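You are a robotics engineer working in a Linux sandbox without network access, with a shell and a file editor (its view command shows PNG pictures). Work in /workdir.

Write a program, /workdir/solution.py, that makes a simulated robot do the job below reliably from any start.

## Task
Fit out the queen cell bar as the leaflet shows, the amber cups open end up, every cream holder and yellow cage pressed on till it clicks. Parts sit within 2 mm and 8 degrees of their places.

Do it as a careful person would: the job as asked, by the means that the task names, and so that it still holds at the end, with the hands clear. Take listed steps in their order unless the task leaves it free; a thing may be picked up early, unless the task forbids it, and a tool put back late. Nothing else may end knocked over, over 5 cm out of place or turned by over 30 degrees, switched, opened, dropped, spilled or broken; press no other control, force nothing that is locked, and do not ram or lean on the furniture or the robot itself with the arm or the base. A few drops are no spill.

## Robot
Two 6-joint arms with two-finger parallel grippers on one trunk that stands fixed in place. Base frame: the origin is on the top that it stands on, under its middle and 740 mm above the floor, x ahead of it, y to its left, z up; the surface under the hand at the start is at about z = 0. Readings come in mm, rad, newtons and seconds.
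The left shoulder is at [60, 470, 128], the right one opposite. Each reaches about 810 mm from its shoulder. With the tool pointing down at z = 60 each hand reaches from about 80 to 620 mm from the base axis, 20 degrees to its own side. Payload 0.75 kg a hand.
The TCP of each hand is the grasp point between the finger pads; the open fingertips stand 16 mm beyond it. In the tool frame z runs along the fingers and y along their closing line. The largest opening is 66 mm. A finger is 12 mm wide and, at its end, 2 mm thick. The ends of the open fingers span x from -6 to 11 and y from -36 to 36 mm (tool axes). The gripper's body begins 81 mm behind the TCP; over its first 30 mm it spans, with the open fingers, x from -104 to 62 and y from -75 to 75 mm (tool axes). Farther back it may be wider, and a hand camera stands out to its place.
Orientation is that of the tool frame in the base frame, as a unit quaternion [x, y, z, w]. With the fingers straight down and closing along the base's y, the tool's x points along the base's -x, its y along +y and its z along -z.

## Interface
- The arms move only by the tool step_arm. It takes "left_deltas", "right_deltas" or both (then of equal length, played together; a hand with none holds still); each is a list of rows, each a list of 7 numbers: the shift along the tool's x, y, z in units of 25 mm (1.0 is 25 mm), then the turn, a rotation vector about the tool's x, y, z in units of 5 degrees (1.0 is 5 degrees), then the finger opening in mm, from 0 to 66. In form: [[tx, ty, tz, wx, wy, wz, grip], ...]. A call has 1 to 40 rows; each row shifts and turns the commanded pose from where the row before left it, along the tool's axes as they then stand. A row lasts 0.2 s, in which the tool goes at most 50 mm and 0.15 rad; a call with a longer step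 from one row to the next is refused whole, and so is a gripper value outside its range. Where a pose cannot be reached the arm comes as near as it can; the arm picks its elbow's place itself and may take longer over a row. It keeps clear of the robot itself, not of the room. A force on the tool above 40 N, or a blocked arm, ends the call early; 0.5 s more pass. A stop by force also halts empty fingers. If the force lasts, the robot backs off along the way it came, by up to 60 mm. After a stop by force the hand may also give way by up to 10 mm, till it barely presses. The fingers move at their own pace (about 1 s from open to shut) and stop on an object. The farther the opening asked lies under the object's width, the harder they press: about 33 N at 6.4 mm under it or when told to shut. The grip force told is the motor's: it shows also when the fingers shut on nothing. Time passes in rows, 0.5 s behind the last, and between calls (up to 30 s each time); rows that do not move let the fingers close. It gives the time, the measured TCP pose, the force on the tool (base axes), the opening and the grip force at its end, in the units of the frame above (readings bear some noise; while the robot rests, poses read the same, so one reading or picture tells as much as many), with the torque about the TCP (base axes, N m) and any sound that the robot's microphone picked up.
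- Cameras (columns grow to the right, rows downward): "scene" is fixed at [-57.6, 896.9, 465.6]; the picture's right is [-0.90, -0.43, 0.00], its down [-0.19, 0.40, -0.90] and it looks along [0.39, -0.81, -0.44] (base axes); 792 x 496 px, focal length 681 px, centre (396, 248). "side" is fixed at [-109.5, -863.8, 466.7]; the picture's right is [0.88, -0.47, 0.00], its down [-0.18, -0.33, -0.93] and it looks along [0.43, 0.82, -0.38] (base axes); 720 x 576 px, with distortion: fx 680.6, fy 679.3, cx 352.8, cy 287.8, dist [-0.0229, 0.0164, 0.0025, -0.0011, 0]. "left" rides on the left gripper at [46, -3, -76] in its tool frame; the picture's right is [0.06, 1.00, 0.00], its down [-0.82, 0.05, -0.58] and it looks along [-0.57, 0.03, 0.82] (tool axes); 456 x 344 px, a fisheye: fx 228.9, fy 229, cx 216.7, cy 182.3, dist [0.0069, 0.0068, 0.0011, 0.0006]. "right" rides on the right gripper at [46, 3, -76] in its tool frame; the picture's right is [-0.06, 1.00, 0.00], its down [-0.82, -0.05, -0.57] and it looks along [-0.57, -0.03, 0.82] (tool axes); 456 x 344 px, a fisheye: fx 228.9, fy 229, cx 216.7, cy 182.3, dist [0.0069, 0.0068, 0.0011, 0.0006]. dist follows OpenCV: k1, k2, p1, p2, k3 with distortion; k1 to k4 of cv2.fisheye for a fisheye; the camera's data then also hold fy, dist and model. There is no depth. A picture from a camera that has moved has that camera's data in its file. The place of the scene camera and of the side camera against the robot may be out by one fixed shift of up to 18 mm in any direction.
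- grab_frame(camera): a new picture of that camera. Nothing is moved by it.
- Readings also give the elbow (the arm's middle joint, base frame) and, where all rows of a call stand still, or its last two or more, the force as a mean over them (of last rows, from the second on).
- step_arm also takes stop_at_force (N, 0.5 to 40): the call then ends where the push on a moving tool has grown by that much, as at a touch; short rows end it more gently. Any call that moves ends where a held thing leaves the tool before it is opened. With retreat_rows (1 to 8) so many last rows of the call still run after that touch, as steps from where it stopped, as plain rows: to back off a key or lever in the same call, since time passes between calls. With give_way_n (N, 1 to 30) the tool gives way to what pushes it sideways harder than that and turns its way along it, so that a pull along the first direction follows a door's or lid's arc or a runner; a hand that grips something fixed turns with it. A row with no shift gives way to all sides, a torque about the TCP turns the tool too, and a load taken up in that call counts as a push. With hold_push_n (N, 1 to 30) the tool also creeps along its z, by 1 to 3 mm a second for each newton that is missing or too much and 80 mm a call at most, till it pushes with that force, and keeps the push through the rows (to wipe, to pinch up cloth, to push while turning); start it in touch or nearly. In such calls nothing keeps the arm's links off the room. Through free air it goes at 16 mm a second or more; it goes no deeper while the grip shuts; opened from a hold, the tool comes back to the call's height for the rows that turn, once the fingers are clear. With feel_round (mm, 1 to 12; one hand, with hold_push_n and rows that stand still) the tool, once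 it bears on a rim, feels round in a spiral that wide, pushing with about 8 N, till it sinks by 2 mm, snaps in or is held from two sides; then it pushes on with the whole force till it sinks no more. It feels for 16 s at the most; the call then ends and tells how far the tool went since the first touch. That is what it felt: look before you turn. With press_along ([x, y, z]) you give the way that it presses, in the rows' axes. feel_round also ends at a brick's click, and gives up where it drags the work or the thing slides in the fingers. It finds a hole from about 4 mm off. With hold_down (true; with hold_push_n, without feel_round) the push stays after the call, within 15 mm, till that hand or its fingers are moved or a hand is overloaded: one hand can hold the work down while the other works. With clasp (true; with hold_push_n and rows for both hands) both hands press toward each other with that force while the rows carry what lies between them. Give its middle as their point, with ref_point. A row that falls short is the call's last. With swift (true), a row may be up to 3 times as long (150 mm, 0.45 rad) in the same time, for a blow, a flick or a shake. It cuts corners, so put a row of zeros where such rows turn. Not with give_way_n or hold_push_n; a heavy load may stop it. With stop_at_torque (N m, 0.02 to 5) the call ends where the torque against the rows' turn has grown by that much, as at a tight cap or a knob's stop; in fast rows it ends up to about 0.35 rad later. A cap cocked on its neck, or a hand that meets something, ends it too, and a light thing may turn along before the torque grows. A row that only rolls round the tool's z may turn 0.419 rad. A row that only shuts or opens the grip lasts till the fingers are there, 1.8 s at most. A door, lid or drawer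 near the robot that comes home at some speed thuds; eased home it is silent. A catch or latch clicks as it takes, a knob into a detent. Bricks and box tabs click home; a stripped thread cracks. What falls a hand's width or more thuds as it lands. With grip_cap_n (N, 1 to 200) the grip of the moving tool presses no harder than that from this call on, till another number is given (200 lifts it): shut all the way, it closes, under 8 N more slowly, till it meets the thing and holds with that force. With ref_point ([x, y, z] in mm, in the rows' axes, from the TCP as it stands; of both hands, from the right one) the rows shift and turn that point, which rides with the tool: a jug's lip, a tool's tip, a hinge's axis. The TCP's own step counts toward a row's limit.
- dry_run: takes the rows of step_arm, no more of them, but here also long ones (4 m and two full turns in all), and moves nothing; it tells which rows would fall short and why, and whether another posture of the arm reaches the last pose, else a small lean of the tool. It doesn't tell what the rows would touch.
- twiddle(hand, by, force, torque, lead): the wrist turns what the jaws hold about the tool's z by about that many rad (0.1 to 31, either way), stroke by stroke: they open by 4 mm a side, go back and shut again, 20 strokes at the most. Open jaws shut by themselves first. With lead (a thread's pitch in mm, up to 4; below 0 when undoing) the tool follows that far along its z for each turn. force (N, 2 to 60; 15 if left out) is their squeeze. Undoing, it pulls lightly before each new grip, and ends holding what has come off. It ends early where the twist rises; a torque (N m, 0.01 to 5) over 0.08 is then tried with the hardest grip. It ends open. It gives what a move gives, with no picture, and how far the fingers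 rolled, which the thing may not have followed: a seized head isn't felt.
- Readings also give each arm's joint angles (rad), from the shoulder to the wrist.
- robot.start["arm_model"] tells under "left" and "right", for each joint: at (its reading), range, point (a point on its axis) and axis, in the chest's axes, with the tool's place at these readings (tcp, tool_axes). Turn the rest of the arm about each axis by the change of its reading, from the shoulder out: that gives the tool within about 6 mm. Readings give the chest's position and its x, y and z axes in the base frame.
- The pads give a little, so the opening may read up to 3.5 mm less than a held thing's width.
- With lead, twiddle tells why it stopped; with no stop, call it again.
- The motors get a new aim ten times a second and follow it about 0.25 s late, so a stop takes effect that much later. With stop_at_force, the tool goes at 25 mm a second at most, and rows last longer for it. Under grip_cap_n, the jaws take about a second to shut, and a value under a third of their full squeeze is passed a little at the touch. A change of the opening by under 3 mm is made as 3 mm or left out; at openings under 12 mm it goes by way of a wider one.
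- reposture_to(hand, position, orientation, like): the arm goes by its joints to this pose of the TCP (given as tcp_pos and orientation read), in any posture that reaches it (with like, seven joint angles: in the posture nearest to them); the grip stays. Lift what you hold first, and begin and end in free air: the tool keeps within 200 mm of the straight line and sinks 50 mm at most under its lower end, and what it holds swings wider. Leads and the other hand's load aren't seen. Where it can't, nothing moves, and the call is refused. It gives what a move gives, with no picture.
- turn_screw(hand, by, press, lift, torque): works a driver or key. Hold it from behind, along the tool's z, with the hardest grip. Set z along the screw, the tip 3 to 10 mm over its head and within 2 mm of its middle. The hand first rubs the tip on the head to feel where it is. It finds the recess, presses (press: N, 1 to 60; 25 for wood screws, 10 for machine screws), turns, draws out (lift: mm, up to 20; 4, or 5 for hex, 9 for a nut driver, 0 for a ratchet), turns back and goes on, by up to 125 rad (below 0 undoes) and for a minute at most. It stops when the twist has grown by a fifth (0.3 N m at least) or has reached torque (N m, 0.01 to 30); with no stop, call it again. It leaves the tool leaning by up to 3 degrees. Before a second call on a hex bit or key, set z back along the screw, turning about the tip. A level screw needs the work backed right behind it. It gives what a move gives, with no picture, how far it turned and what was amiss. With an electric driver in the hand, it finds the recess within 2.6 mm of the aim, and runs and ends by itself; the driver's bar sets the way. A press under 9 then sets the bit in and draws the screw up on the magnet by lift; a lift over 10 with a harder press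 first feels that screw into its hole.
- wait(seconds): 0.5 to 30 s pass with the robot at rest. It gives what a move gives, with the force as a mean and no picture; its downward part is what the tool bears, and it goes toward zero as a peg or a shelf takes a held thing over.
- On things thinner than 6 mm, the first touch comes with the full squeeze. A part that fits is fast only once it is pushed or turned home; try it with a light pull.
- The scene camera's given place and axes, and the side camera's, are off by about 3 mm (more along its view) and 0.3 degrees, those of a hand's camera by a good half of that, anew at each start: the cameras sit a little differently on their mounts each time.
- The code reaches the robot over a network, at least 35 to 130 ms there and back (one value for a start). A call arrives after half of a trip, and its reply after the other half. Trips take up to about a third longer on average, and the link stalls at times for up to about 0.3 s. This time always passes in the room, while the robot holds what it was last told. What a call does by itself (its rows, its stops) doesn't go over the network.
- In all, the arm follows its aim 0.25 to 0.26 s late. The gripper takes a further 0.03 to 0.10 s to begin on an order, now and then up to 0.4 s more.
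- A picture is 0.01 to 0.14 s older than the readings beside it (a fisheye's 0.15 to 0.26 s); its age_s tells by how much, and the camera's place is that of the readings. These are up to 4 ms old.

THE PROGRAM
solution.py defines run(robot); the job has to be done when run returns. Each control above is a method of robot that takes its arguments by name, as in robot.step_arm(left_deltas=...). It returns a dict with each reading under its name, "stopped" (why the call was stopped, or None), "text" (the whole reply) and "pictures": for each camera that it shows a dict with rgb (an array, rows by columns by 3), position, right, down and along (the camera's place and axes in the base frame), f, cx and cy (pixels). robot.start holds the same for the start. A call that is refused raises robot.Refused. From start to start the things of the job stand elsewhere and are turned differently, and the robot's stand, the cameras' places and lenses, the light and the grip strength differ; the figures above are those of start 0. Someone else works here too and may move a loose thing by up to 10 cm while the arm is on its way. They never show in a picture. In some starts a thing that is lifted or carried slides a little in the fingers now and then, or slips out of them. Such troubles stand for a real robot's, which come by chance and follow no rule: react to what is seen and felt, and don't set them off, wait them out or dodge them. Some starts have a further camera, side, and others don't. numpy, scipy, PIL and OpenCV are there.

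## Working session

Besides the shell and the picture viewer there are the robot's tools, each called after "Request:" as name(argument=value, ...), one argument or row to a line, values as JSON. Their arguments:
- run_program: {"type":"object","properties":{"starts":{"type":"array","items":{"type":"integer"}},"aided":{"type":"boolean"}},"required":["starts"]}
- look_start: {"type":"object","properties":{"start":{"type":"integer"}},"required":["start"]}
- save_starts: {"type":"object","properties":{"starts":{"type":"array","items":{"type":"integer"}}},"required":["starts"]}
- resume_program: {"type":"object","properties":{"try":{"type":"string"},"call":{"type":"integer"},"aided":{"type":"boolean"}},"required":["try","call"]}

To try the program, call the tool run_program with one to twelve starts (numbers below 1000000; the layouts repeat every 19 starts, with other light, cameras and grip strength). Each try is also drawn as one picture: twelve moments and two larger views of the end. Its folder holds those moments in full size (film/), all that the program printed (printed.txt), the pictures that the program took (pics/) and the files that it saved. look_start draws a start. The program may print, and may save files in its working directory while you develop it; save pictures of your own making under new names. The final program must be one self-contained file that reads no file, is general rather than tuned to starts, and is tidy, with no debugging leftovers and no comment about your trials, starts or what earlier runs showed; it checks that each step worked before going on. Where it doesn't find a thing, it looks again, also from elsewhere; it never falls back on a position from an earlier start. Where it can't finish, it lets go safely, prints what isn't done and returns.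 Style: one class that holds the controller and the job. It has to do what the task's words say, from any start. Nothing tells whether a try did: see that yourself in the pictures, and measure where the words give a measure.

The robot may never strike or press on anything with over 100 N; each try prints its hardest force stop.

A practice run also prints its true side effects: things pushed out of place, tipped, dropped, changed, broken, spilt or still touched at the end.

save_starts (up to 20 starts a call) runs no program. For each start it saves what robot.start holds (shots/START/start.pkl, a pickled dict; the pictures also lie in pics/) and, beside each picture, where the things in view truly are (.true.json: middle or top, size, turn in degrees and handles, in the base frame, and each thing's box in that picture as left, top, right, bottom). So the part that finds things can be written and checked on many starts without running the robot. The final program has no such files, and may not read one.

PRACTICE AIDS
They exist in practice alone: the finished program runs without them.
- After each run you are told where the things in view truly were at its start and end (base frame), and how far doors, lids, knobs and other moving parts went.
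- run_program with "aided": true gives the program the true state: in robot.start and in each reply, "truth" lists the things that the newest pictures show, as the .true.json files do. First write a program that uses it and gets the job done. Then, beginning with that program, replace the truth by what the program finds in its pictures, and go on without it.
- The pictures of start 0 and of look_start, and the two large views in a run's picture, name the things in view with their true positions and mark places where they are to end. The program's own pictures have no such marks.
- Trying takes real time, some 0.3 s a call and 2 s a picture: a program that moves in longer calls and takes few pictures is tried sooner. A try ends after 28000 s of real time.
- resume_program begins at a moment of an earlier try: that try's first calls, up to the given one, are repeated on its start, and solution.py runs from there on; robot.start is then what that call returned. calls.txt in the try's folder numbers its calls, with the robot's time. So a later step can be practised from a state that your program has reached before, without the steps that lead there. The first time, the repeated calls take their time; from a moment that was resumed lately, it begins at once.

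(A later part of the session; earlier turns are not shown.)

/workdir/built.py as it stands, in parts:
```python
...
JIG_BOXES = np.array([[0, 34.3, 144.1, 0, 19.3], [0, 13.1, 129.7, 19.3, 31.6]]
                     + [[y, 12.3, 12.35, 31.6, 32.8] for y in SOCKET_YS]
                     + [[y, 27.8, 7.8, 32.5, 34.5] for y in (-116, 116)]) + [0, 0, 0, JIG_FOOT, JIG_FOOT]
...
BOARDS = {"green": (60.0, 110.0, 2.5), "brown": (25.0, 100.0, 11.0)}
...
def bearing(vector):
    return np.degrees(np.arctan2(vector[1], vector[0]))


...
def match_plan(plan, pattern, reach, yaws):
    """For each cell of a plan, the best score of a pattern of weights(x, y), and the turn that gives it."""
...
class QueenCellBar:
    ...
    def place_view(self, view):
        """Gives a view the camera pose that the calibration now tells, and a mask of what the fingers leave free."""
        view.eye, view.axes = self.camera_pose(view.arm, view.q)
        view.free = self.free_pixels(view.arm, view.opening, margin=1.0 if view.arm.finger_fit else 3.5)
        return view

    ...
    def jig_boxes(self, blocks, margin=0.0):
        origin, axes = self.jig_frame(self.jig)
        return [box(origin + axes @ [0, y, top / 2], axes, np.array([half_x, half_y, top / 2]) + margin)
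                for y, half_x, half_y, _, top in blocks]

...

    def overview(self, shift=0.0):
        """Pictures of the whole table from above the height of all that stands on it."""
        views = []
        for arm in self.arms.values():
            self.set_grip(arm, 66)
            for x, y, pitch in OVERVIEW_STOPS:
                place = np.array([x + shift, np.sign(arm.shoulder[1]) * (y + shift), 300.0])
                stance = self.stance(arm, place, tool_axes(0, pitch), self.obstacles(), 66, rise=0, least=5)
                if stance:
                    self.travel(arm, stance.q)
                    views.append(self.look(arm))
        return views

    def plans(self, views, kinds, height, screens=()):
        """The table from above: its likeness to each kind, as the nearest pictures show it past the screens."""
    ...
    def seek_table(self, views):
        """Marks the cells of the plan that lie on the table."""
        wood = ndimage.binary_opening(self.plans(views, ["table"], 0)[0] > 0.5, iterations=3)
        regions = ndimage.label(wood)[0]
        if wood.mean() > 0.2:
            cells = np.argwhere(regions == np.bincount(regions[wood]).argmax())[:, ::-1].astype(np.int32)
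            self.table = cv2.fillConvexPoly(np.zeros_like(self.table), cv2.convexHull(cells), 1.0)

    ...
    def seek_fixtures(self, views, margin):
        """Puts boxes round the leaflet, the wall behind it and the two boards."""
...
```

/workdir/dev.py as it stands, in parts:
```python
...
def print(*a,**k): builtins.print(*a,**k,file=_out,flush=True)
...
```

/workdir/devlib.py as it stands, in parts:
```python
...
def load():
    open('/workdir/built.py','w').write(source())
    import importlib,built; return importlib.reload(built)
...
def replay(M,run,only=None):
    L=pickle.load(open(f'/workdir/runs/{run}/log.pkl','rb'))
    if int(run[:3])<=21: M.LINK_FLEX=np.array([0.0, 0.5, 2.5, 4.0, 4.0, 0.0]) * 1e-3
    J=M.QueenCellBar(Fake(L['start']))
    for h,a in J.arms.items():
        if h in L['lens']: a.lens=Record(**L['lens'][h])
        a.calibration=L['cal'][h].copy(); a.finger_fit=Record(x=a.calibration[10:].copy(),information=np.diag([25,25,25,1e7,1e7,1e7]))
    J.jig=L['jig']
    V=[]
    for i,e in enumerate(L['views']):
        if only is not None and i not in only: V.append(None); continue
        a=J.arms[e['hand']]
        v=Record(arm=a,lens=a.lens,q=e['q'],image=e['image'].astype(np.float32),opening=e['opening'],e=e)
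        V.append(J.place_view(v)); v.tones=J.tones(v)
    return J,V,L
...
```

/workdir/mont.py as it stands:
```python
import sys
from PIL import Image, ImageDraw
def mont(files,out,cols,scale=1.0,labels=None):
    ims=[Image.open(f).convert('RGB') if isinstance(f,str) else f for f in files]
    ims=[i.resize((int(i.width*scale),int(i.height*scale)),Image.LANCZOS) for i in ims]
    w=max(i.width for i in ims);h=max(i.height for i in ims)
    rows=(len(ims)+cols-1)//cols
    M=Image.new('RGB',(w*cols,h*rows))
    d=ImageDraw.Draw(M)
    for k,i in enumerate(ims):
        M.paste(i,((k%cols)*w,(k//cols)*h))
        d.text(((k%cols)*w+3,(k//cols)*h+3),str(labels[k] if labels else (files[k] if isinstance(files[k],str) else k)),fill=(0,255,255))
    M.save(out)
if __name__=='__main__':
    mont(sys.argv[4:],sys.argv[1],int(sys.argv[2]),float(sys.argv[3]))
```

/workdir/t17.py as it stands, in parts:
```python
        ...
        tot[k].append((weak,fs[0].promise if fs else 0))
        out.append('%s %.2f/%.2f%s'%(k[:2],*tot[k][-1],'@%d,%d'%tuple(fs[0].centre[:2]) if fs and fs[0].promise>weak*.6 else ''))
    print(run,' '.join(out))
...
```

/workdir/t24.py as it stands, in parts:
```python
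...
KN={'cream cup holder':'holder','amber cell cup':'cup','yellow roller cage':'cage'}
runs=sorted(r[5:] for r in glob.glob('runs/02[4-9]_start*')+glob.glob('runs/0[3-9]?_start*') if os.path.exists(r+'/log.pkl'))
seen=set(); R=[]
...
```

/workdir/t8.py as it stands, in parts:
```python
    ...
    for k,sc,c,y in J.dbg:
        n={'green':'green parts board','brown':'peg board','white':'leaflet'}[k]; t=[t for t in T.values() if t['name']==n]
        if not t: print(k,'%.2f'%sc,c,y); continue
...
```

```bash
cd /workdir && grep -B6 -A8 "DIAG lw" runs/026_start9/out.txt | cut -c1-230;  python3 - <<'E'
import glob
from PIL import Image
from mont import mont
fs=sorted(glob.glob('runs/026_start9/diag*'))
mont([Image.open(f).convert('RGB') for f in fs],'v/a.png',2,1,fs)
E
```

```text
# [1129 v235] t=2013 cage [ 291.2 -209.7   11.5] 1.00
[1135 v237] ident right [ 294.7 -203.8   20.3] tilt 96 az 139 sc 3558 lead 1583 T[ 286 -209   18] t79 d[8.7 5.2 2.3]
[1135 v237] move right lift 5.5 h-41 p15 op37 c0.9 lean 81 -> [ 291. -210.] h140 tilt 90 c3.7
[1138 v238] pregrasp shift [-0.1 -0.   0. ] sc 2193 T[ 286 -209   18] t79 d[8.6 5.2 2.3]
[1145 v239] held [-5.8 -0.2  9.5] d [ 0.7 -0.2 -2.3] lean 81.8/80.6 op 21.3 sc 1276 sw1/1276 T[ 285 -210   62] t80 d[7.3 6.5 3.1] lw[-0.1  0.9 -0.3]
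[1148 v240] held [-5.8 -0.2  9.6] d [-0.   0.   0.1] lean 81.8/81.8 op 21.3 sc 1358 sw0/1373 T[ 285 -218   60] t85 d[7.1 6.2 3.6] 
DIAG lw[-1.4 -2.9 -4.6] force [-7.5, -3.5, 30.2] [-0.04, 0.25, -0.01] q [0.737, 0.185, 0.0, 2.051, 0.145, 0.977, -1.758] cmd [0.733, 0.22, 2.06, 0.126, 0.961, -1.746] bias [0.0, 0.03, 0.013, -0.018, -0.017, 0.007]
DIAG every row is in reach
[1159 v240] down [ 292.3 -207.2   11.5] [ 0.8 -0.6  0. ] lw[-1.4 -2.9 -4.6]

# [1161 v240] t=2082 cage [ 334.3 -496.4   11.6] 1.00
[1167 v242] ident right [ 333.8 -496.    15. ] tilt 89 az -167 sc 3159 lead 717 T[ 322 -503   12] t90 d[11.8  7.   3. ]
[1167 v242] move right lift 3.1 h13 p45 op37 c4.0 lean 44 -> [ 318. -480.] h0 tilt 0 c3.4
[1170 v243] pregrasp shift [ 0.  -1.2  0. ] sc 1133 T[ 322 -503   12] t90 d[11.8  5.8  3. ]
[1181 v244] held [-3.9  0.1 19.2] d [ 1.4  0.1 -0.9] lean 43.5/43.5 op 21.3 sc 604 sw1/582 T[ 321 -501   45] t90 d[9.8 5.4 3.5] lw[-0.2 -0.4  0.1]
--
# [1298 v259] t=2317 cage [ 320.2 -237.4   11.5] 1.00
[1304 v261] ident right [ 323.5 -238.1   16.9] tilt 85 az -75 sc 2203 lead 412 T[ 315 -241   21] t108 d[ 8.5  2.9 -4.1]
[1304 v261] move right lift 2.3 h-75 p-25 op37 c1.8 lean -60 -> [ 318. -237.] h-80 tilt 0 c2.5
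[1308 v262] pregrasp shift [-0.1  1.3  0. ] sc 2116 T[ 315 -241   21] t108 d[ 8.4  4.3 -4.1]
[1322 v263] held [ 9.9 -0.7 19.4] d [-0.5 -0.7  1.5] lean -57.3/-58.9 op 20.8 sc 1166 sw2/1166 T[ 315 -243   54] t108 d[ 8.1  4.3 -5.7] lw[-0.8 -0.6 -2.2]
[1326 v264] held [ 9.8 -0.5 20.6] d [-0.1  0.1  1.2] lean -57.3/-57.3 op 20.8 sc 1251 sw0/1239 T[ 310 -240   83] t168 d[ 9.  -2.   1.5] 
DIAG lw[0.3 2.  6.7] force [1.6, 6.0, -0.6] [0.15, 0.05, 0.03] q [1.047, 0.646, 0.0, 1.559, -0.595, 1.852, 2.635] cmd [1.038, 0.631, 1.554, -0.6, 1.859, 2.632] bias [-0.013, 0.019, 0.0, -0.003, 0.006, 0.001]
DIAG every row is in reach
[1331 v264] down [ 317.6 -239.1   34. ] [0. 0. 1.] lw[0.3 2.  6.7]

# [1333 v264] t=2388 cage [ 317.6 -239.1   34. ] 1.00
[1339 v266] ident right [ 314.8 -221.4   15.5] tilt 90 az 98 sc 1122 lead 812 T[ 306 -220   12] t90 d[ 8.8 -1.4  3.5]
[1339 v266] move right lift 4.0 h-262 p-35 op37 c2.4 lean -55 -> [ 291. -237.] h-80 tilt 0 c2.3
[1342 v267] pregrasp shift [-1.1  7.4  0. ] sc 1937 T[ 306 -220   12] t90 d[7.7 6.  3.5]
[1354 v268] held [11.2  0.1 17.6] d [-0.3  0.1  0.3] lean -53.5/-55.0 op 20.8 sc 1142 sw1/1142 T[ 305 -221   49] t90 d[7.1 7.5 3.1] lw[0.4 0.5 0.6]
```

View /workdir/v/a.png

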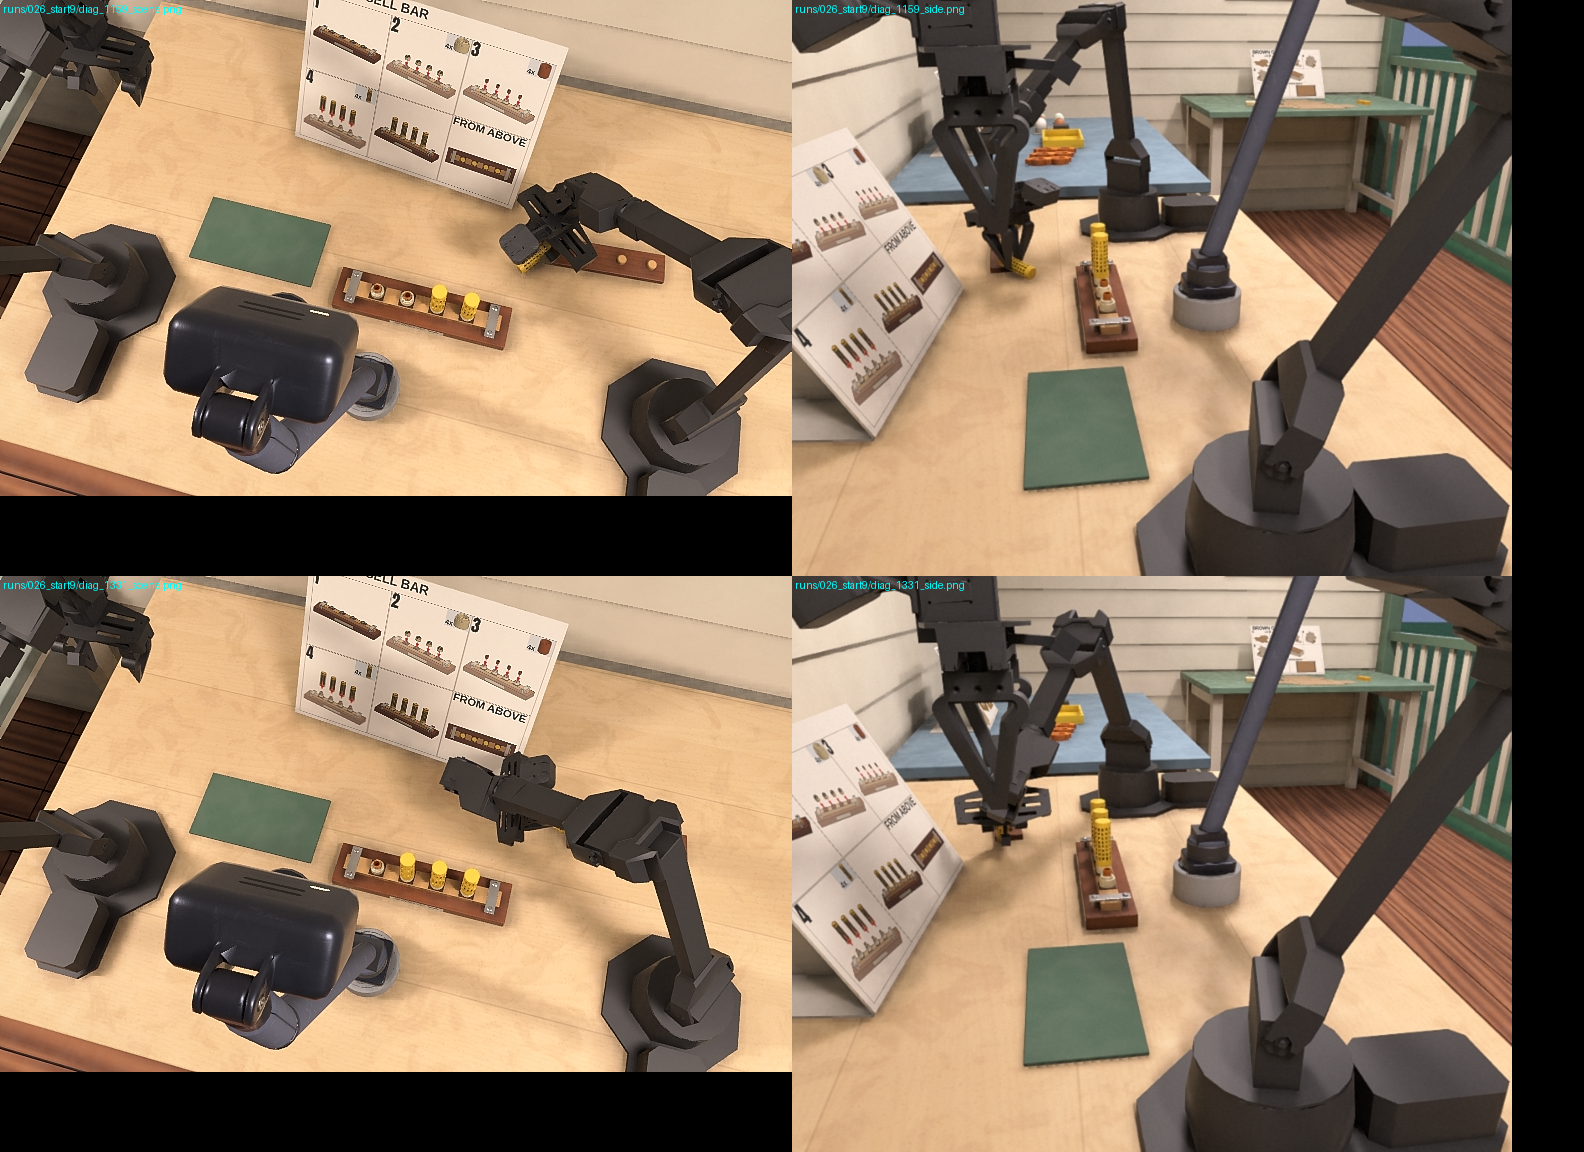

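```bash
cd /workdir && cat > t28.py <<'E'
from devlib import *
M=load()
runs=sorted(r[5:] for r in glob.glob('runs/02[4-9]_start*')+glob.glob('runs/0[3-9]?_start*') if os.path.exists(r+'/log.pkl'))
if len(sys.argv)>1: runs=[r for r in runs if eval(sys.argv[1])]
def groups(L):
    G=[];cur=[]
    for i,e in enumerate(L['views']):
        if e['tag']=='overview': cur.append(i)
        elif cur: G.append(cur); cur=[]
    return G
for run in runs:
    L=pickle.load(open(f'runs/{run}/log.pkl','rb')); G=groups(L)[1:]
    G=G if len(runs)==1 else G[:1]+G[-1:]
    J,V,L=replay(M,run,list(range(12))+[i for g in G for i in g[:10]]); out=[]
    for g in G:
        views=[V[i] for i in g[:10]]
        J.table[:]=1; J.seek_table(views); J.fixtures={}; J.seek_fixtures(views,2.0)
        for k,n in (('brown','peg board'),('green','green parts board')):
            T=[t for e in L['views'][:g[-1]+1] for t in e['truth'] if t['name']==n][-1]
            if k not in J.fixtures: out.append(k+' NONE'); continue
            b=J.fixtures[k][0]; A=b[3:12].reshape(3,3)
            out.append('%s %s %3.0f'%(k[0],((b[:3]-T['centre'])@A)[:2].round(),(M.bearing(A[:,1])-T['yaw']+90)%180-90)+(' %s %s'%(T['centre'][:2],T['size']) if len(runs)==1 else ''))
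    print(run,' | '.join(out))
    if len(runs)==1:
        last=None
        for i,e in enumerate(L['views']):
            for t in e['truth']:
                if t['name']=='peg board' and t['centre']!=last: last=t['centre']; print(i,e['call'],e['tag'],last,t['yaw'])
E
python3 t28.py "r=='026_start9'"; python3 t28.py "r[:3]=='026' or r[-2:] in ('t1','t4','t5','t6','t7','t8','12','13')"
```

```text
026_start9 b [8. 7.]   1 [314.0, -323.0] [200.0, 50.0, 22.0] | g [1. 5.]   0 [200.0, 250.0] [220.0, 120.0, 5.0] | b [8. 7.]   1 [314.0, -323.0] [200.0, 50.0, 22.0] | g [1. 5.]   0 [200.0, 250.0] [220.0, 120.0, 5.0] | b [8. 7.]   1 [314.0, -323.0] [200.0, 50.0, 22.0] | g [1. 5.]   0 [200.0, 250.0] [220.0, 120.0, 5.0] | b [8. 7.]   1 [314.0, -323.0] [200.0, 50.0, 22.0] | g [1. 5.]   0 [200.0, 250.0] [220.0, 120.0, 5.0] | b [10.  6.]   1 [314.0, -325.0] [200.0, 50.0, 22.0] | g [1. 5.]   0 [200.0, 250.0] [220.0, 120.0, 5.0] | b [9. 4.]   0 [315.0, -329.0] [200.0, 50.0, 22.0] | g [1. 5.]   0 [200.0, 250.0] [220.0, 120.0, 5.0]
0 4 get_ready [314.0, -323.0, 11.0] -87.0
171 804 examine [314.0, -325.0, 11.0] -87.0
209 986 examine [315.0, -329.0, 11.0] -86.0
239 1145 measure_held [314.0, -330.0, 11.0] -86.0
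241 1164 examine [316.0, -344.0, 11.0] -85.0
258 1286 measure_held [316.0, -345.0, 11.0] -85.0
260 1301 examine [311.0, -350.0, 11.0] -83.0
263 1322 measure_held [312.0, -351.0, 11.0] -83.0
265 1336 examine [312.0, -370.0, 11.0] -84.0
275 1402 examine [304.0, -381.0, 11.0] -83.0
280 1435 examine [302.0, -389.0, 11.0] -84.0
024_start1 b [-7. -1.]   1 | g [-2.  1.]   0 | b [-7. -1.]   1 | g [-2.  1.]   0
024_start5 
025_start12 b [ 2. -1.]   0 | g [-4. -1.]   1 | b [ 2. -1.]   0 | g [-4. -1.]   1
025_start13 b [0. 4.]   0 | g [2. 3.]   1 | b [0. 4.]   0 | g [2. 3.]   1
025_start4 b [0. 2.]   0 | g [ 5. -2.]   0 | b [0. 2.]   0 | g [ 5. -2.]   0
025_start5 b [-4.  4.]   0 | g [ 0. -1.]  -1 | b [-4.  4.]   0 | g [ 0. -1.]  -1
025_start6 b [0. 6.]  -1 | g [2. 2.]  -1 | b [0. 6.]  -1 | g [2. 2.]  -1
025_start7 b [1. 4.]   1 | g [1. 0.]   1 | b [0. 1.]   1 | g [1. 0.]   1
025_start8 b [-10.   3.]   1 | g [-4. -4.]   0 | b [-10.   3.]   1 | g [-4. -4.]   0
026_start0 b [0. 3.]   0 | g [-2.  4.]   0 | b [0. 3.]   0 | g [-2.  4.]   2
026_start10 b [-4.  2.]   1 | g [ 1. -1.]  -1 | b [-4.  2.]   1 | g [ 1. -1.]  -1
026_start11 b [-1.  2.]   0 | g [ 2. -0.]   1 | b [-1.  2.]   0 | g [ 2. -0.]   1
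026_start14 b [1. 7.]   0 | g [ 2. -3.]   1 | b [2. 5.]   0 | g [ 2. -3.]  -1
026_start15 b [-7.  6.]   0 | g [-5.  2.]   1 | b [-7.  6.]   0 | g [-6.  2.]   1
026_start17 b [1. 7.]   0 | g [5. 5.]   0 | b [1. 7.]   0 | g [5. 5.]   0
026_start18 b [-4. -6.]   0 | g [ 3. -1.]   1 | b [-4. -6.]   0 | g [ 3. -1.]  -1
026_start2 b [10.  2.]   2 | g [8. 0.]   0 | b [10.  2.]   0 | g [8. 0.]   0
026_start3 b [-5. -1.]   0 | g [0. 0.]  -1 | b [-5. -1.]   0 | g [0. 0.]  -1
026_start9 b [8. 7.]   1 | g [1. 5.]   0 | b [9. 4.]   0 | g [1. 5.]   0
```

```bash
cd /workdir && python3 - <<'E'
from devlib import *
M=load()
for run in sorted(r[5:] for r in glob.glob('runs/02[4-6]_start*') if os.path.exists(r+'/log.pkl')):
    L=pickle.load(open(f'runs/{run}/log.pkl','rb'))
    T=[t for e in L['views'] for t in e['truth'] if t['name']=='peg board']
    b=L['fixtures'].get('brown',[np.zeros(15)])[0]
    print(run,b[:2],T[0]['centre'][:2],T[-1]['centre'][:2])
E
```

```text
024_start1 [ 270. -273.] [277.0, -272.0] [277.0, -272.0]
024_start2 [ 204. -438.] [195.0, -442.0] [195.0, -442.0]
024_start3 [ 303. -360.] [308.0, -362.0] [308.0, -362.0]
024_start5 [ 315. -417.] [310.0, -400.0] [310.0, -400.0]
025_start10 [ 243. -312.] [244.0, -314.0] [244.0, -314.0]
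025_start11 [ 306. -348.] [310.0, -350.0] [310.0, -350.0]
025_start12 [ 312. -351.] [310.0, -350.0] [310.0, -350.0]
025_start13 [ 360. -396.] [360.0, -400.0] [360.0, -400.0]
025_start14 [ 285. -486.] [282.0, -490.0] [282.0, -490.0]
025_start15 [ 351. -396.] [359.0, -401.0] [359.0, -401.0]
025_start4 [ 210. -348.] [210.0, -350.0] [210.0, -350.0]
025_start5 [ 306. -396.] [310.0, -400.0] [310.0, -400.0]
025_start6 [ 321. -462.] [320.0, -468.0] [320.0, -468.0]
025_start7 [ 315. -366.] [315.0, -367.0] [315.0, -367.0]
025_start8 [ 303. -504.] [314.0, -504.0] [314.0, -504.0]
025_start9 [ 327. -315.] [314.0, -323.0] [318.0, -322.0]
026_start0 [ 360. -297.] [360.0, -300.0] [360.0, -300.0]
026_start10 [ 240. -312.] [244.0, -314.0] [244.0, -314.0]
026_start11 [ 309. -348.] [310.0, -350.0] [310.0, -350.0]
026_start14 [ 285. -483.] [282.0, -490.0] [282.0, -490.0]
026_start15 [ 351. -396.] [359.0, -401.0] [359.0, -401.0]
026_start17 [ 261. -393.] [260.0, -400.0] [260.0, -400.0]
026_start18 [ 354. -330.] [361.0, -328.0] [361.0, -328.0]
026_start2 [ 204. -438.] [195.0, -442.0] [195.0, -442.0]
026_start3 [ 303. -363.] [308.0, -362.0] [308.0, -362.0]
026_start9 [ 342. -726.] [314.0, -323.0] [302.0, -389.0]
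```

```bash
cd /workdir && cat > t29.py <<'E'
from devlib import *
M=load(); import functools
runs=sorted(r[5:] for r in glob.glob('runs/02[4-9]_start*')+glob.glob('runs/0[3-9]?_start*') if os.path.exists(r+'/log.pkl'))
seen=set(); ims=[]; lab=[]
def groups(L):
    G=[];cur=[]
    for i,e in enumerate(L['views']):
        if e['tag']=='overview': cur.append(i)
        elif cur: G.append(cur); cur=[]
    return G
for run in runs[::-1]:
    st=run.split('start')[1]
    if st in seen: continue
    seen.add(st)
    L=pickle.load(open(f'runs/{run}/log.pkl','rb')); G=groups(L)
    if len(G)<2: continue
    J,V,L=replay(M,run,list(range(12))+G[0]+G[1][:10]); out=[]
    cal={h:a.calibration.copy() for h,a in J.arms.items()}
    for a in J.arms.values(): a.calibration[:10]=0
    J.seek_table([J.place_view(V[i]) for i in G[0]])
    for h,a in J.arms.items(): a.calibration=cal[h]
    views=[V[i] for i in G[1][:10]]
    for k,n in (('brown','peg board'),('green','green parts board')):
        half=M.BOARDS[k]; T=[t for e in L['views'][:G[1][-1]+1] for t in e['truth'] if t['name']==n][-1]
        b,t=J.plans(views,[k,'table'],2*half[2],J.jig_boxes(M.JIG_BOXES[:1],5))
        near=np.linalg.norm(M.PLAN_GRID-T['centre'][:2],axis=-1)
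        for plan in (b,b-t):
            s,_=M.match_plan(plan,functools.partial(M.slab_pattern,*half[:2],12),140,np.arange(-90,90,4))
            out.append('%s %.2f/%.2f'%(k[0],s[near<20].max(),s[near>130].max()))
        if k=='brown': ims.append(Image.fromarray((np.dstack([b,t*.7,J.table*.3])[::-1,::-1]*255).astype(np.uint8))); lab.append(run)
    print(run,' | '.join(out))
mont(ims,'v/a.png',4,.8,lab)
E
python3 t29.py
```

```text
026_start9 b 0.64/0.68 | b 1.74/1.23 | g 0.70/0.14 | g 2.08/1.00
026_start3 b 0.62/0.22 | b 1.67/0.80 | g 0.77/0.17 | g 2.10/0.98
026_start2 b 0.51/0.16 | b 1.64/0.83 | g 0.71/0.14 | g 2.00/1.00
026_start18 b 0.59/0.38 | b 1.61/0.91 | g 0.75/0.17 | g 2.11/0.99
026_start17 b 0.65/0.17 | b 1.80/0.85 | g 0.71/0.15 | g 2.05/0.99
026_start15 b 0.69/0.17 | b 1.89/0.81 | g 0.80/0.18 | g 2.14/1.02
026_start14 b 0.55/0.17 | b 1.53/0.76 | g 0.78/0.17 | g 2.10/1.02
026_start11 b 0.56/0.60 | b 1.66/1.10 | g 0.63/0.16 | g 1.95/1.00
026_start10 b 0.69/0.25 | b 1.88/0.81 | g 0.76/0.16 | g 2.11/0.99
026_start0 b 0.65/0.21 | b 1.83/0.94 | g 0.76/0.11 | g 2.08/1.00
025_start8 b 0.59/0.26 | b 1.64/0.73 | g 0.75/0.17 | g 2.10/0.99
025_start7 b 0.58/0.20 | b 1.66/0.77 | g 0.73/0.18 | g 2.08/0.95
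025_start6 b 0.61/0.16 | b 1.78/0.77 | g 0.80/0.14 | g 2.12/1.02
025_start5 b 0.60/0.15 | b 1.76/0.89 | g 0.81/0.18 | g 2.10/1.00
025_start4 b 0.65/0.36 | b 1.80/0.90 | g 0.73/0.18 | g 2.08/1.00
025_start13 b 0.65/0.18 | b 1.83/0.80 | g 0.80/0.16 | g 2.12/0.97
025_start12 b 0.58/0.31 | b 1.69/0.83 | g 0.74/0.17 | g 2.07/1.01
024_start1 b 0.64/0.17 | b 1.73/0.84 | g 0.79/0.18 | g 2.14/0.99
```

View /workdir/v/a.png

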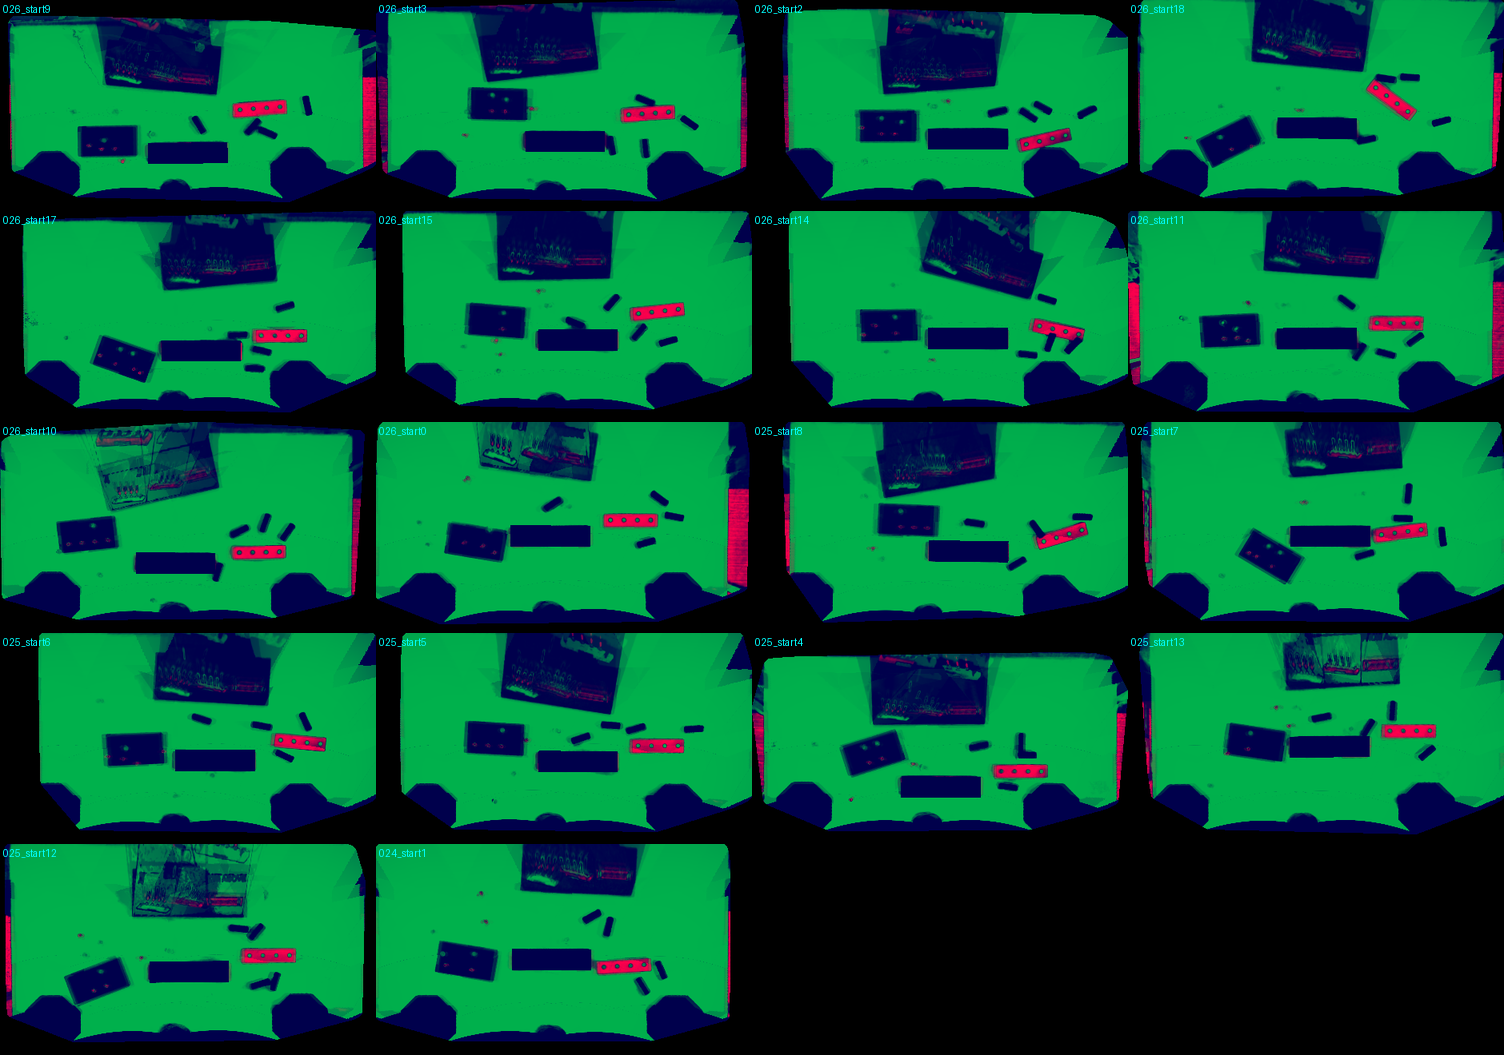

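```bash
cd /workdir && ls && wc -l src/*.py && cat mk.py ed.py rep.sh && cat dev.py
```

```text
D1.pkl
D2.pkl
D3.pkl
S.pkl
built.py
cal0.pkl
cal1.py
cal2.py
cal3.py
cal4.py
dev.py
devlib.py
ds.py
dv.py
e1.py
e2.py
e3.py
ed.py
fg.py
fg2.py
fits_cage.pkl
fits_cup.pkl
fits_holder.pkl
fr.py
fr2.py
jig0.py
jig1.py
jig2.py
kin.py
lib0.py
lib1.py
mk.py
mont.py
o.sh
pics
probe1.py
pv.py
rep.sh
runs
shots
slim.py
solution.py
src
src_bak1
src_bak2
src_bak3
st1.py
start0
sv.py
t1.py
t10.py
t11.py
t12.py
t13.py
t14.py
t15.py
t16.py
t17.py
t18.py
t19.py
t2.py
t20.py
t21.py
t22.py
t23.py
t24.py
t25.py
t26.py
t27.py
t28.py
t29.py
t3.py
t4.py
t5.py
t6.py
t7.py
t8.py
t9.py
top.py
truth.pkl
v
wr.py
x0.py
x1.py
x2.py
  355 src/10_head.py
  214 src/20_arm.py
  239 src/30_view.py
  124 src/40_plan.py
  130 src/50_parts.py
  114 src/60_survey.py
  137 src/70_choose.py
  232 src/80_handle.py
  140 src/90_job.py
 1685 total
import sys
from devlib import source
d=open('/workdir/dev.py').read()
if len(sys.argv)>2: d=d.replace('RESUME=None',f'RESUME=({sys.argv[1]!r},{sys.argv[2]})')
s=source()
if '\ndef run(robot)' in s: s=s[:s.index('\ndef run(robot)')]
open('/workdir/solution.py','w').write(s+d)
def sub(f,a,b,n=1):
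    f=f if '/' in f or f.endswith('dev.py') else __import__('glob').glob(f'/workdir/src/{f}*')[0]
    s=open(f).read(); assert s.count(a)==n,(f,a,s.count(a)); open(f,'w').write(s.replace(a,b))
def between(f,a,b,new):
    f=f if '/' in f or f.endswith('dev.py') else __import__('glob').glob(f'/workdir/src/{f}*')[0]
    s=open(f).read(); assert s.count(a)==1,(f,a,s.count(a)); i=s.index(a); j=len(s) if b is None else s.index(b,i+1)
    open(f,'w').write(s[:i]+new+s[j:])
#!/bin/bash
for d in /workdir/runs/$1_start*; do echo "== $(basename $d)"; grep -E "Looking|END|Traceback|Error|does not sit|>>|missed|not done|Not done" $d/out.txt | grep -v "heard: snap" | cut -c1-170 | uniq -c | head -${2:-14}; done


# ---------------- dev helpers
import pickle, time, sys, traceback, builtins, copy
np.set_printoptions(precision=1,suppress=True,linewidth=200)
_out=open('out.txt','w')
def print(*a,**k): builtins.print(*a,**k,file=_out,flush=True)
KN={'cream cup holder':'holder','amber cell cup':'cup','yellow roller cage':'cage'}
class Spy:
    def __init__(s,robot):
        s.r=robot; s.start=robot.start
        if 'arm_model' not in s.start: s.start={**pickle.load(open('/workdir/shots/0/start.pkl','rb')),**s.start}
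        s.Refused=robot.Refused; s.n=0; s.truth=robot.start.get('truth') or []; s.t=0
    def __getattr__(s,name):
        f=getattr(s.r,name)
        def g(**k):
            rep=f(**k); s.n+=1
            if name=='grab_frame' and 'truth' in rep: s.truth=rep['truth']
            if 't' in rep: s.t=rep['t']
            for l in rep['text'].split('\n'):
                if not l.startswith(('left','right','chest','t:','taken','picture','truth','stops so')) and name!='grab_frame': print('      >>',s.n,l)
            return rep
        return g
class Dev(QueenCellBar):
    def __init__(s,robot):
        super().__init__(Spy(robot)); s.views=[]; s.snaps={}; s.presses=[]
    def look(s,arm,*a,**k):
        v=super().look(arm,*a,**k); v.index=len(s.views)
        s.views.append(dict(hand=arm.hand,q=v.q,image=v.image.astype(np.uint8),opening=v.opening,call=s.robot.n,truth=s.robot.truth,
                            cal=arm.calibration.copy(),jig=None if s.jig is None else s.jig.copy(),tag=sys._getframe(1).f_code.co_name,
                            held=copy.deepcopy(arm.held),stacks=[list(k.stack) for k in s.sockets],notes=[]))
        return v
    def dump(s):
        pickle.dump(dict(views=s.views,start={k:v for k,v in s.robot.start.items()},snaps=s.snaps,fixtures=s.fixtures,
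            lens={h:vars(a.lens) for h,a in s.arms.items() if a.lens},cal={h:a.calibration for h,a in s.arms.items()},jig=s.jig),open('log.pkl','wb'))
    def snap(s):
        s.snaps[s.robot.n]=pickle.dumps({k:v for k,v in vars(s).items() if k not in ('robot','views','snaps','jig_sightings')})
    def true(s,kind,c):
        T=[t for t in s.robot.truth if KN.get(t['name'])==kind]
        if not T: return ''
        t=min(T,key=lambda t:np.linalg.norm(np.array(t['centre'])-c))
        return 'T%s t%d d%s'%(np.array(t['centre']).astype(int),t['tilt'],c-t['centre'])
    def diagnose(s,arm):
        print('DIAG',s.lw,'force',s.reply[arm.hand+'_ft_force'],s.reply[arm.hand+'_moment'],'q',s.reply[arm.hand+'_joint angles'],'cmd',arm.command.round(3).tolist(),'bias',arm.bias.round(3).tolist())
        print('DIAG',s.robot.r.dry_run(**{arm.hand+'_deltas':[[0,0,0.2,0,0,0,arm.grip]]})['text'][:400])
        for c in ('scene','side'):
            try: cv2.imwrite('diag_%d_%s.png'%(s.robot.n,c),np.asarray(s.robot.r.grab_frame(camera=c)['pictures'][c]['rgb'])[...,::-1])
            except Exception: pass
    def head(s): return '[%d v%d]'%(s.robot.n,len(s.views)-1)
    def move_one(s,part):
        s.snap(); print('\n#',s.head(),'t=%.0f'%s.robot.t,part.kind,part.centre,'%.2f'%part.promise); super().move_one(part)
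    def release(s,arm,*a):
        if not arm.held: print(s.head(),'missed op',s.opening(arm),s.lw)
        super().release(arm,*a)
    def survey(s,views,*a,**k):
        s.nsurv=getattr(s,'nsurv',0)+1
        if s.nsurv>14: raise RuntimeError('too many surveys')
        super().survey(views,*a,**k); print(s.head(),'survey',list(s.fixtures),' '.join('%s%d,%d(%.2f)'%(p.kind[:2],*p.centre[:2],p.promise) for p in s.parts))
    def calibrate_arm(s,arm):
        n=len(s.jig_sightings); ok=super().calibrate_arm(arm)
        print(s.head(),'cal',arm.hand,np.degrees(arm.calibration[:6]),arm.calibration[6:10]*1e3,arm.calibration[10:13],np.degrees(arm.calibration[13:]),np.array([f.misfit for f in s.jig_sightings[n:]]).round().astype(int),s.jig*[1,1,57.3]); return ok
    def identify(s,views,part):
        f=super().identify(views,part); s.views[-1]['notes'].append(('fit',copy.deepcopy(f)))
        print(s.head(),'ident',views[0].arm.hand,f.centre,'tilt %.0f az %.0f sc %.0f lead %.0f'%(angle_between(f.axis,UP),bearing(f.axis),f.score,f.lead),s.true(f.kind,f.centre)); return f
    def note(s,what,arm,a,b):
        h=s.head()
        if what!='press' and s.presses: print('   press',' '.join(s.presses)); s.presses=[]
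        if what=='move':
            g,l=b; print(h,'move',arm.hand,'lift %.1f'%a.lift,'h%.0f p%.0f op%d c%.1f lean %.0f ->'%(bearing(g.axes[:,1])-90,np.degrees(np.arctan2(-g.axes[2,0],-g.axes[2,2])),g.opening,g.cost,lean_of(g.held)),
                'S%d'%l.socket.y if l.socket else l.target[:2],'h%d tilt %d c%.1f'%(l.heading,l.tilt,l.cost))
        elif what=='pregrasp':
            s.views[-1]['notes'].append(('fit',copy.deepcopy(b))); print(h,'pregrasp shift',b.centre-a.centre-a.lift*UP,'sc %.0f'%(b.score),s.true(b.kind,b.centre))
        elif what=='held':
            s.views[-1]['notes'].append(('fit',copy.deepcopy(b)))
            print(h,'held',arm.held.centre,'d',arm.held.centre-a.centre,'lean %.1f/%.1f op %.1f sc %.0f'%(lean_of(arm.held),lean_of(a),s.opening(arm),b.score),s.sw,s.true(b.kind,b.centre),getattr(s,'lw','')); s.lw=''
        elif what=='jig':
            if b is None: print(h,'jig NOFIT')
            else: s.jn='n%d sh%.2f'%(b.count,b.share)
        elif what=='gap': print(h,'   gap',b,'seat',a,getattr(s,'jn','')); s.jn=''
        elif what=='press': s.presses.append('%d:%.1f,%.1f,%.1f/%.0f%s'%(a,*b,s.reply[arm.hand+'_ft_force'][2],'!' if 'heard' in s.reply['text'] else ''))
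        elif what=='down': print(h,'down',b.centre,b.axis,s.lw); s.lw=''
        elif what=='seated': print(h,'SEATED',b,a.y,s.true(b,s.seat(a,b)))
        elif what=='lower':
            s.lw='lw%s'%a
            if np.linalg.norm(a)>5: s.diagnose(arm)
        elif what=='swing': s.sw='sw%.0f/%.0f'%(a,b.score)
        elif what=='sits':
            c,b=b; s.views[-1]['notes'].append(('fit',copy.deepcopy(b))); print(h,'sits',a,b.centre-c,'t%.0f sc %.0f'%(angle_between(b.axis,UP),b.score),s.true(b.kind,c))
        else: print(h,what,a,b)
RESUME=None
def run(robot):
    d=Dev(robot); t0=time.time()
    try:
        if RESUME:
            L=pickle.load(open(f'/workdir/runs/{RESUME[0]}/log.pkl','rb')); vars(d).update(pickle.loads(L['snaps'][RESUME[1]])); d.robot.n=RESUME[1]; d.calibrated=True
        d.work(); d.finish()
    except Exception: print(traceback.format_exc())
    finally:
        print('END calls',d.robot.n,'views',len(d.views),'t %.0f'%d.robot.t,'real %.0f cpu %.0f'%(time.time()-t0,time.process_time()),[len(k.stack) for k in d.sockets]); d.dump()
```

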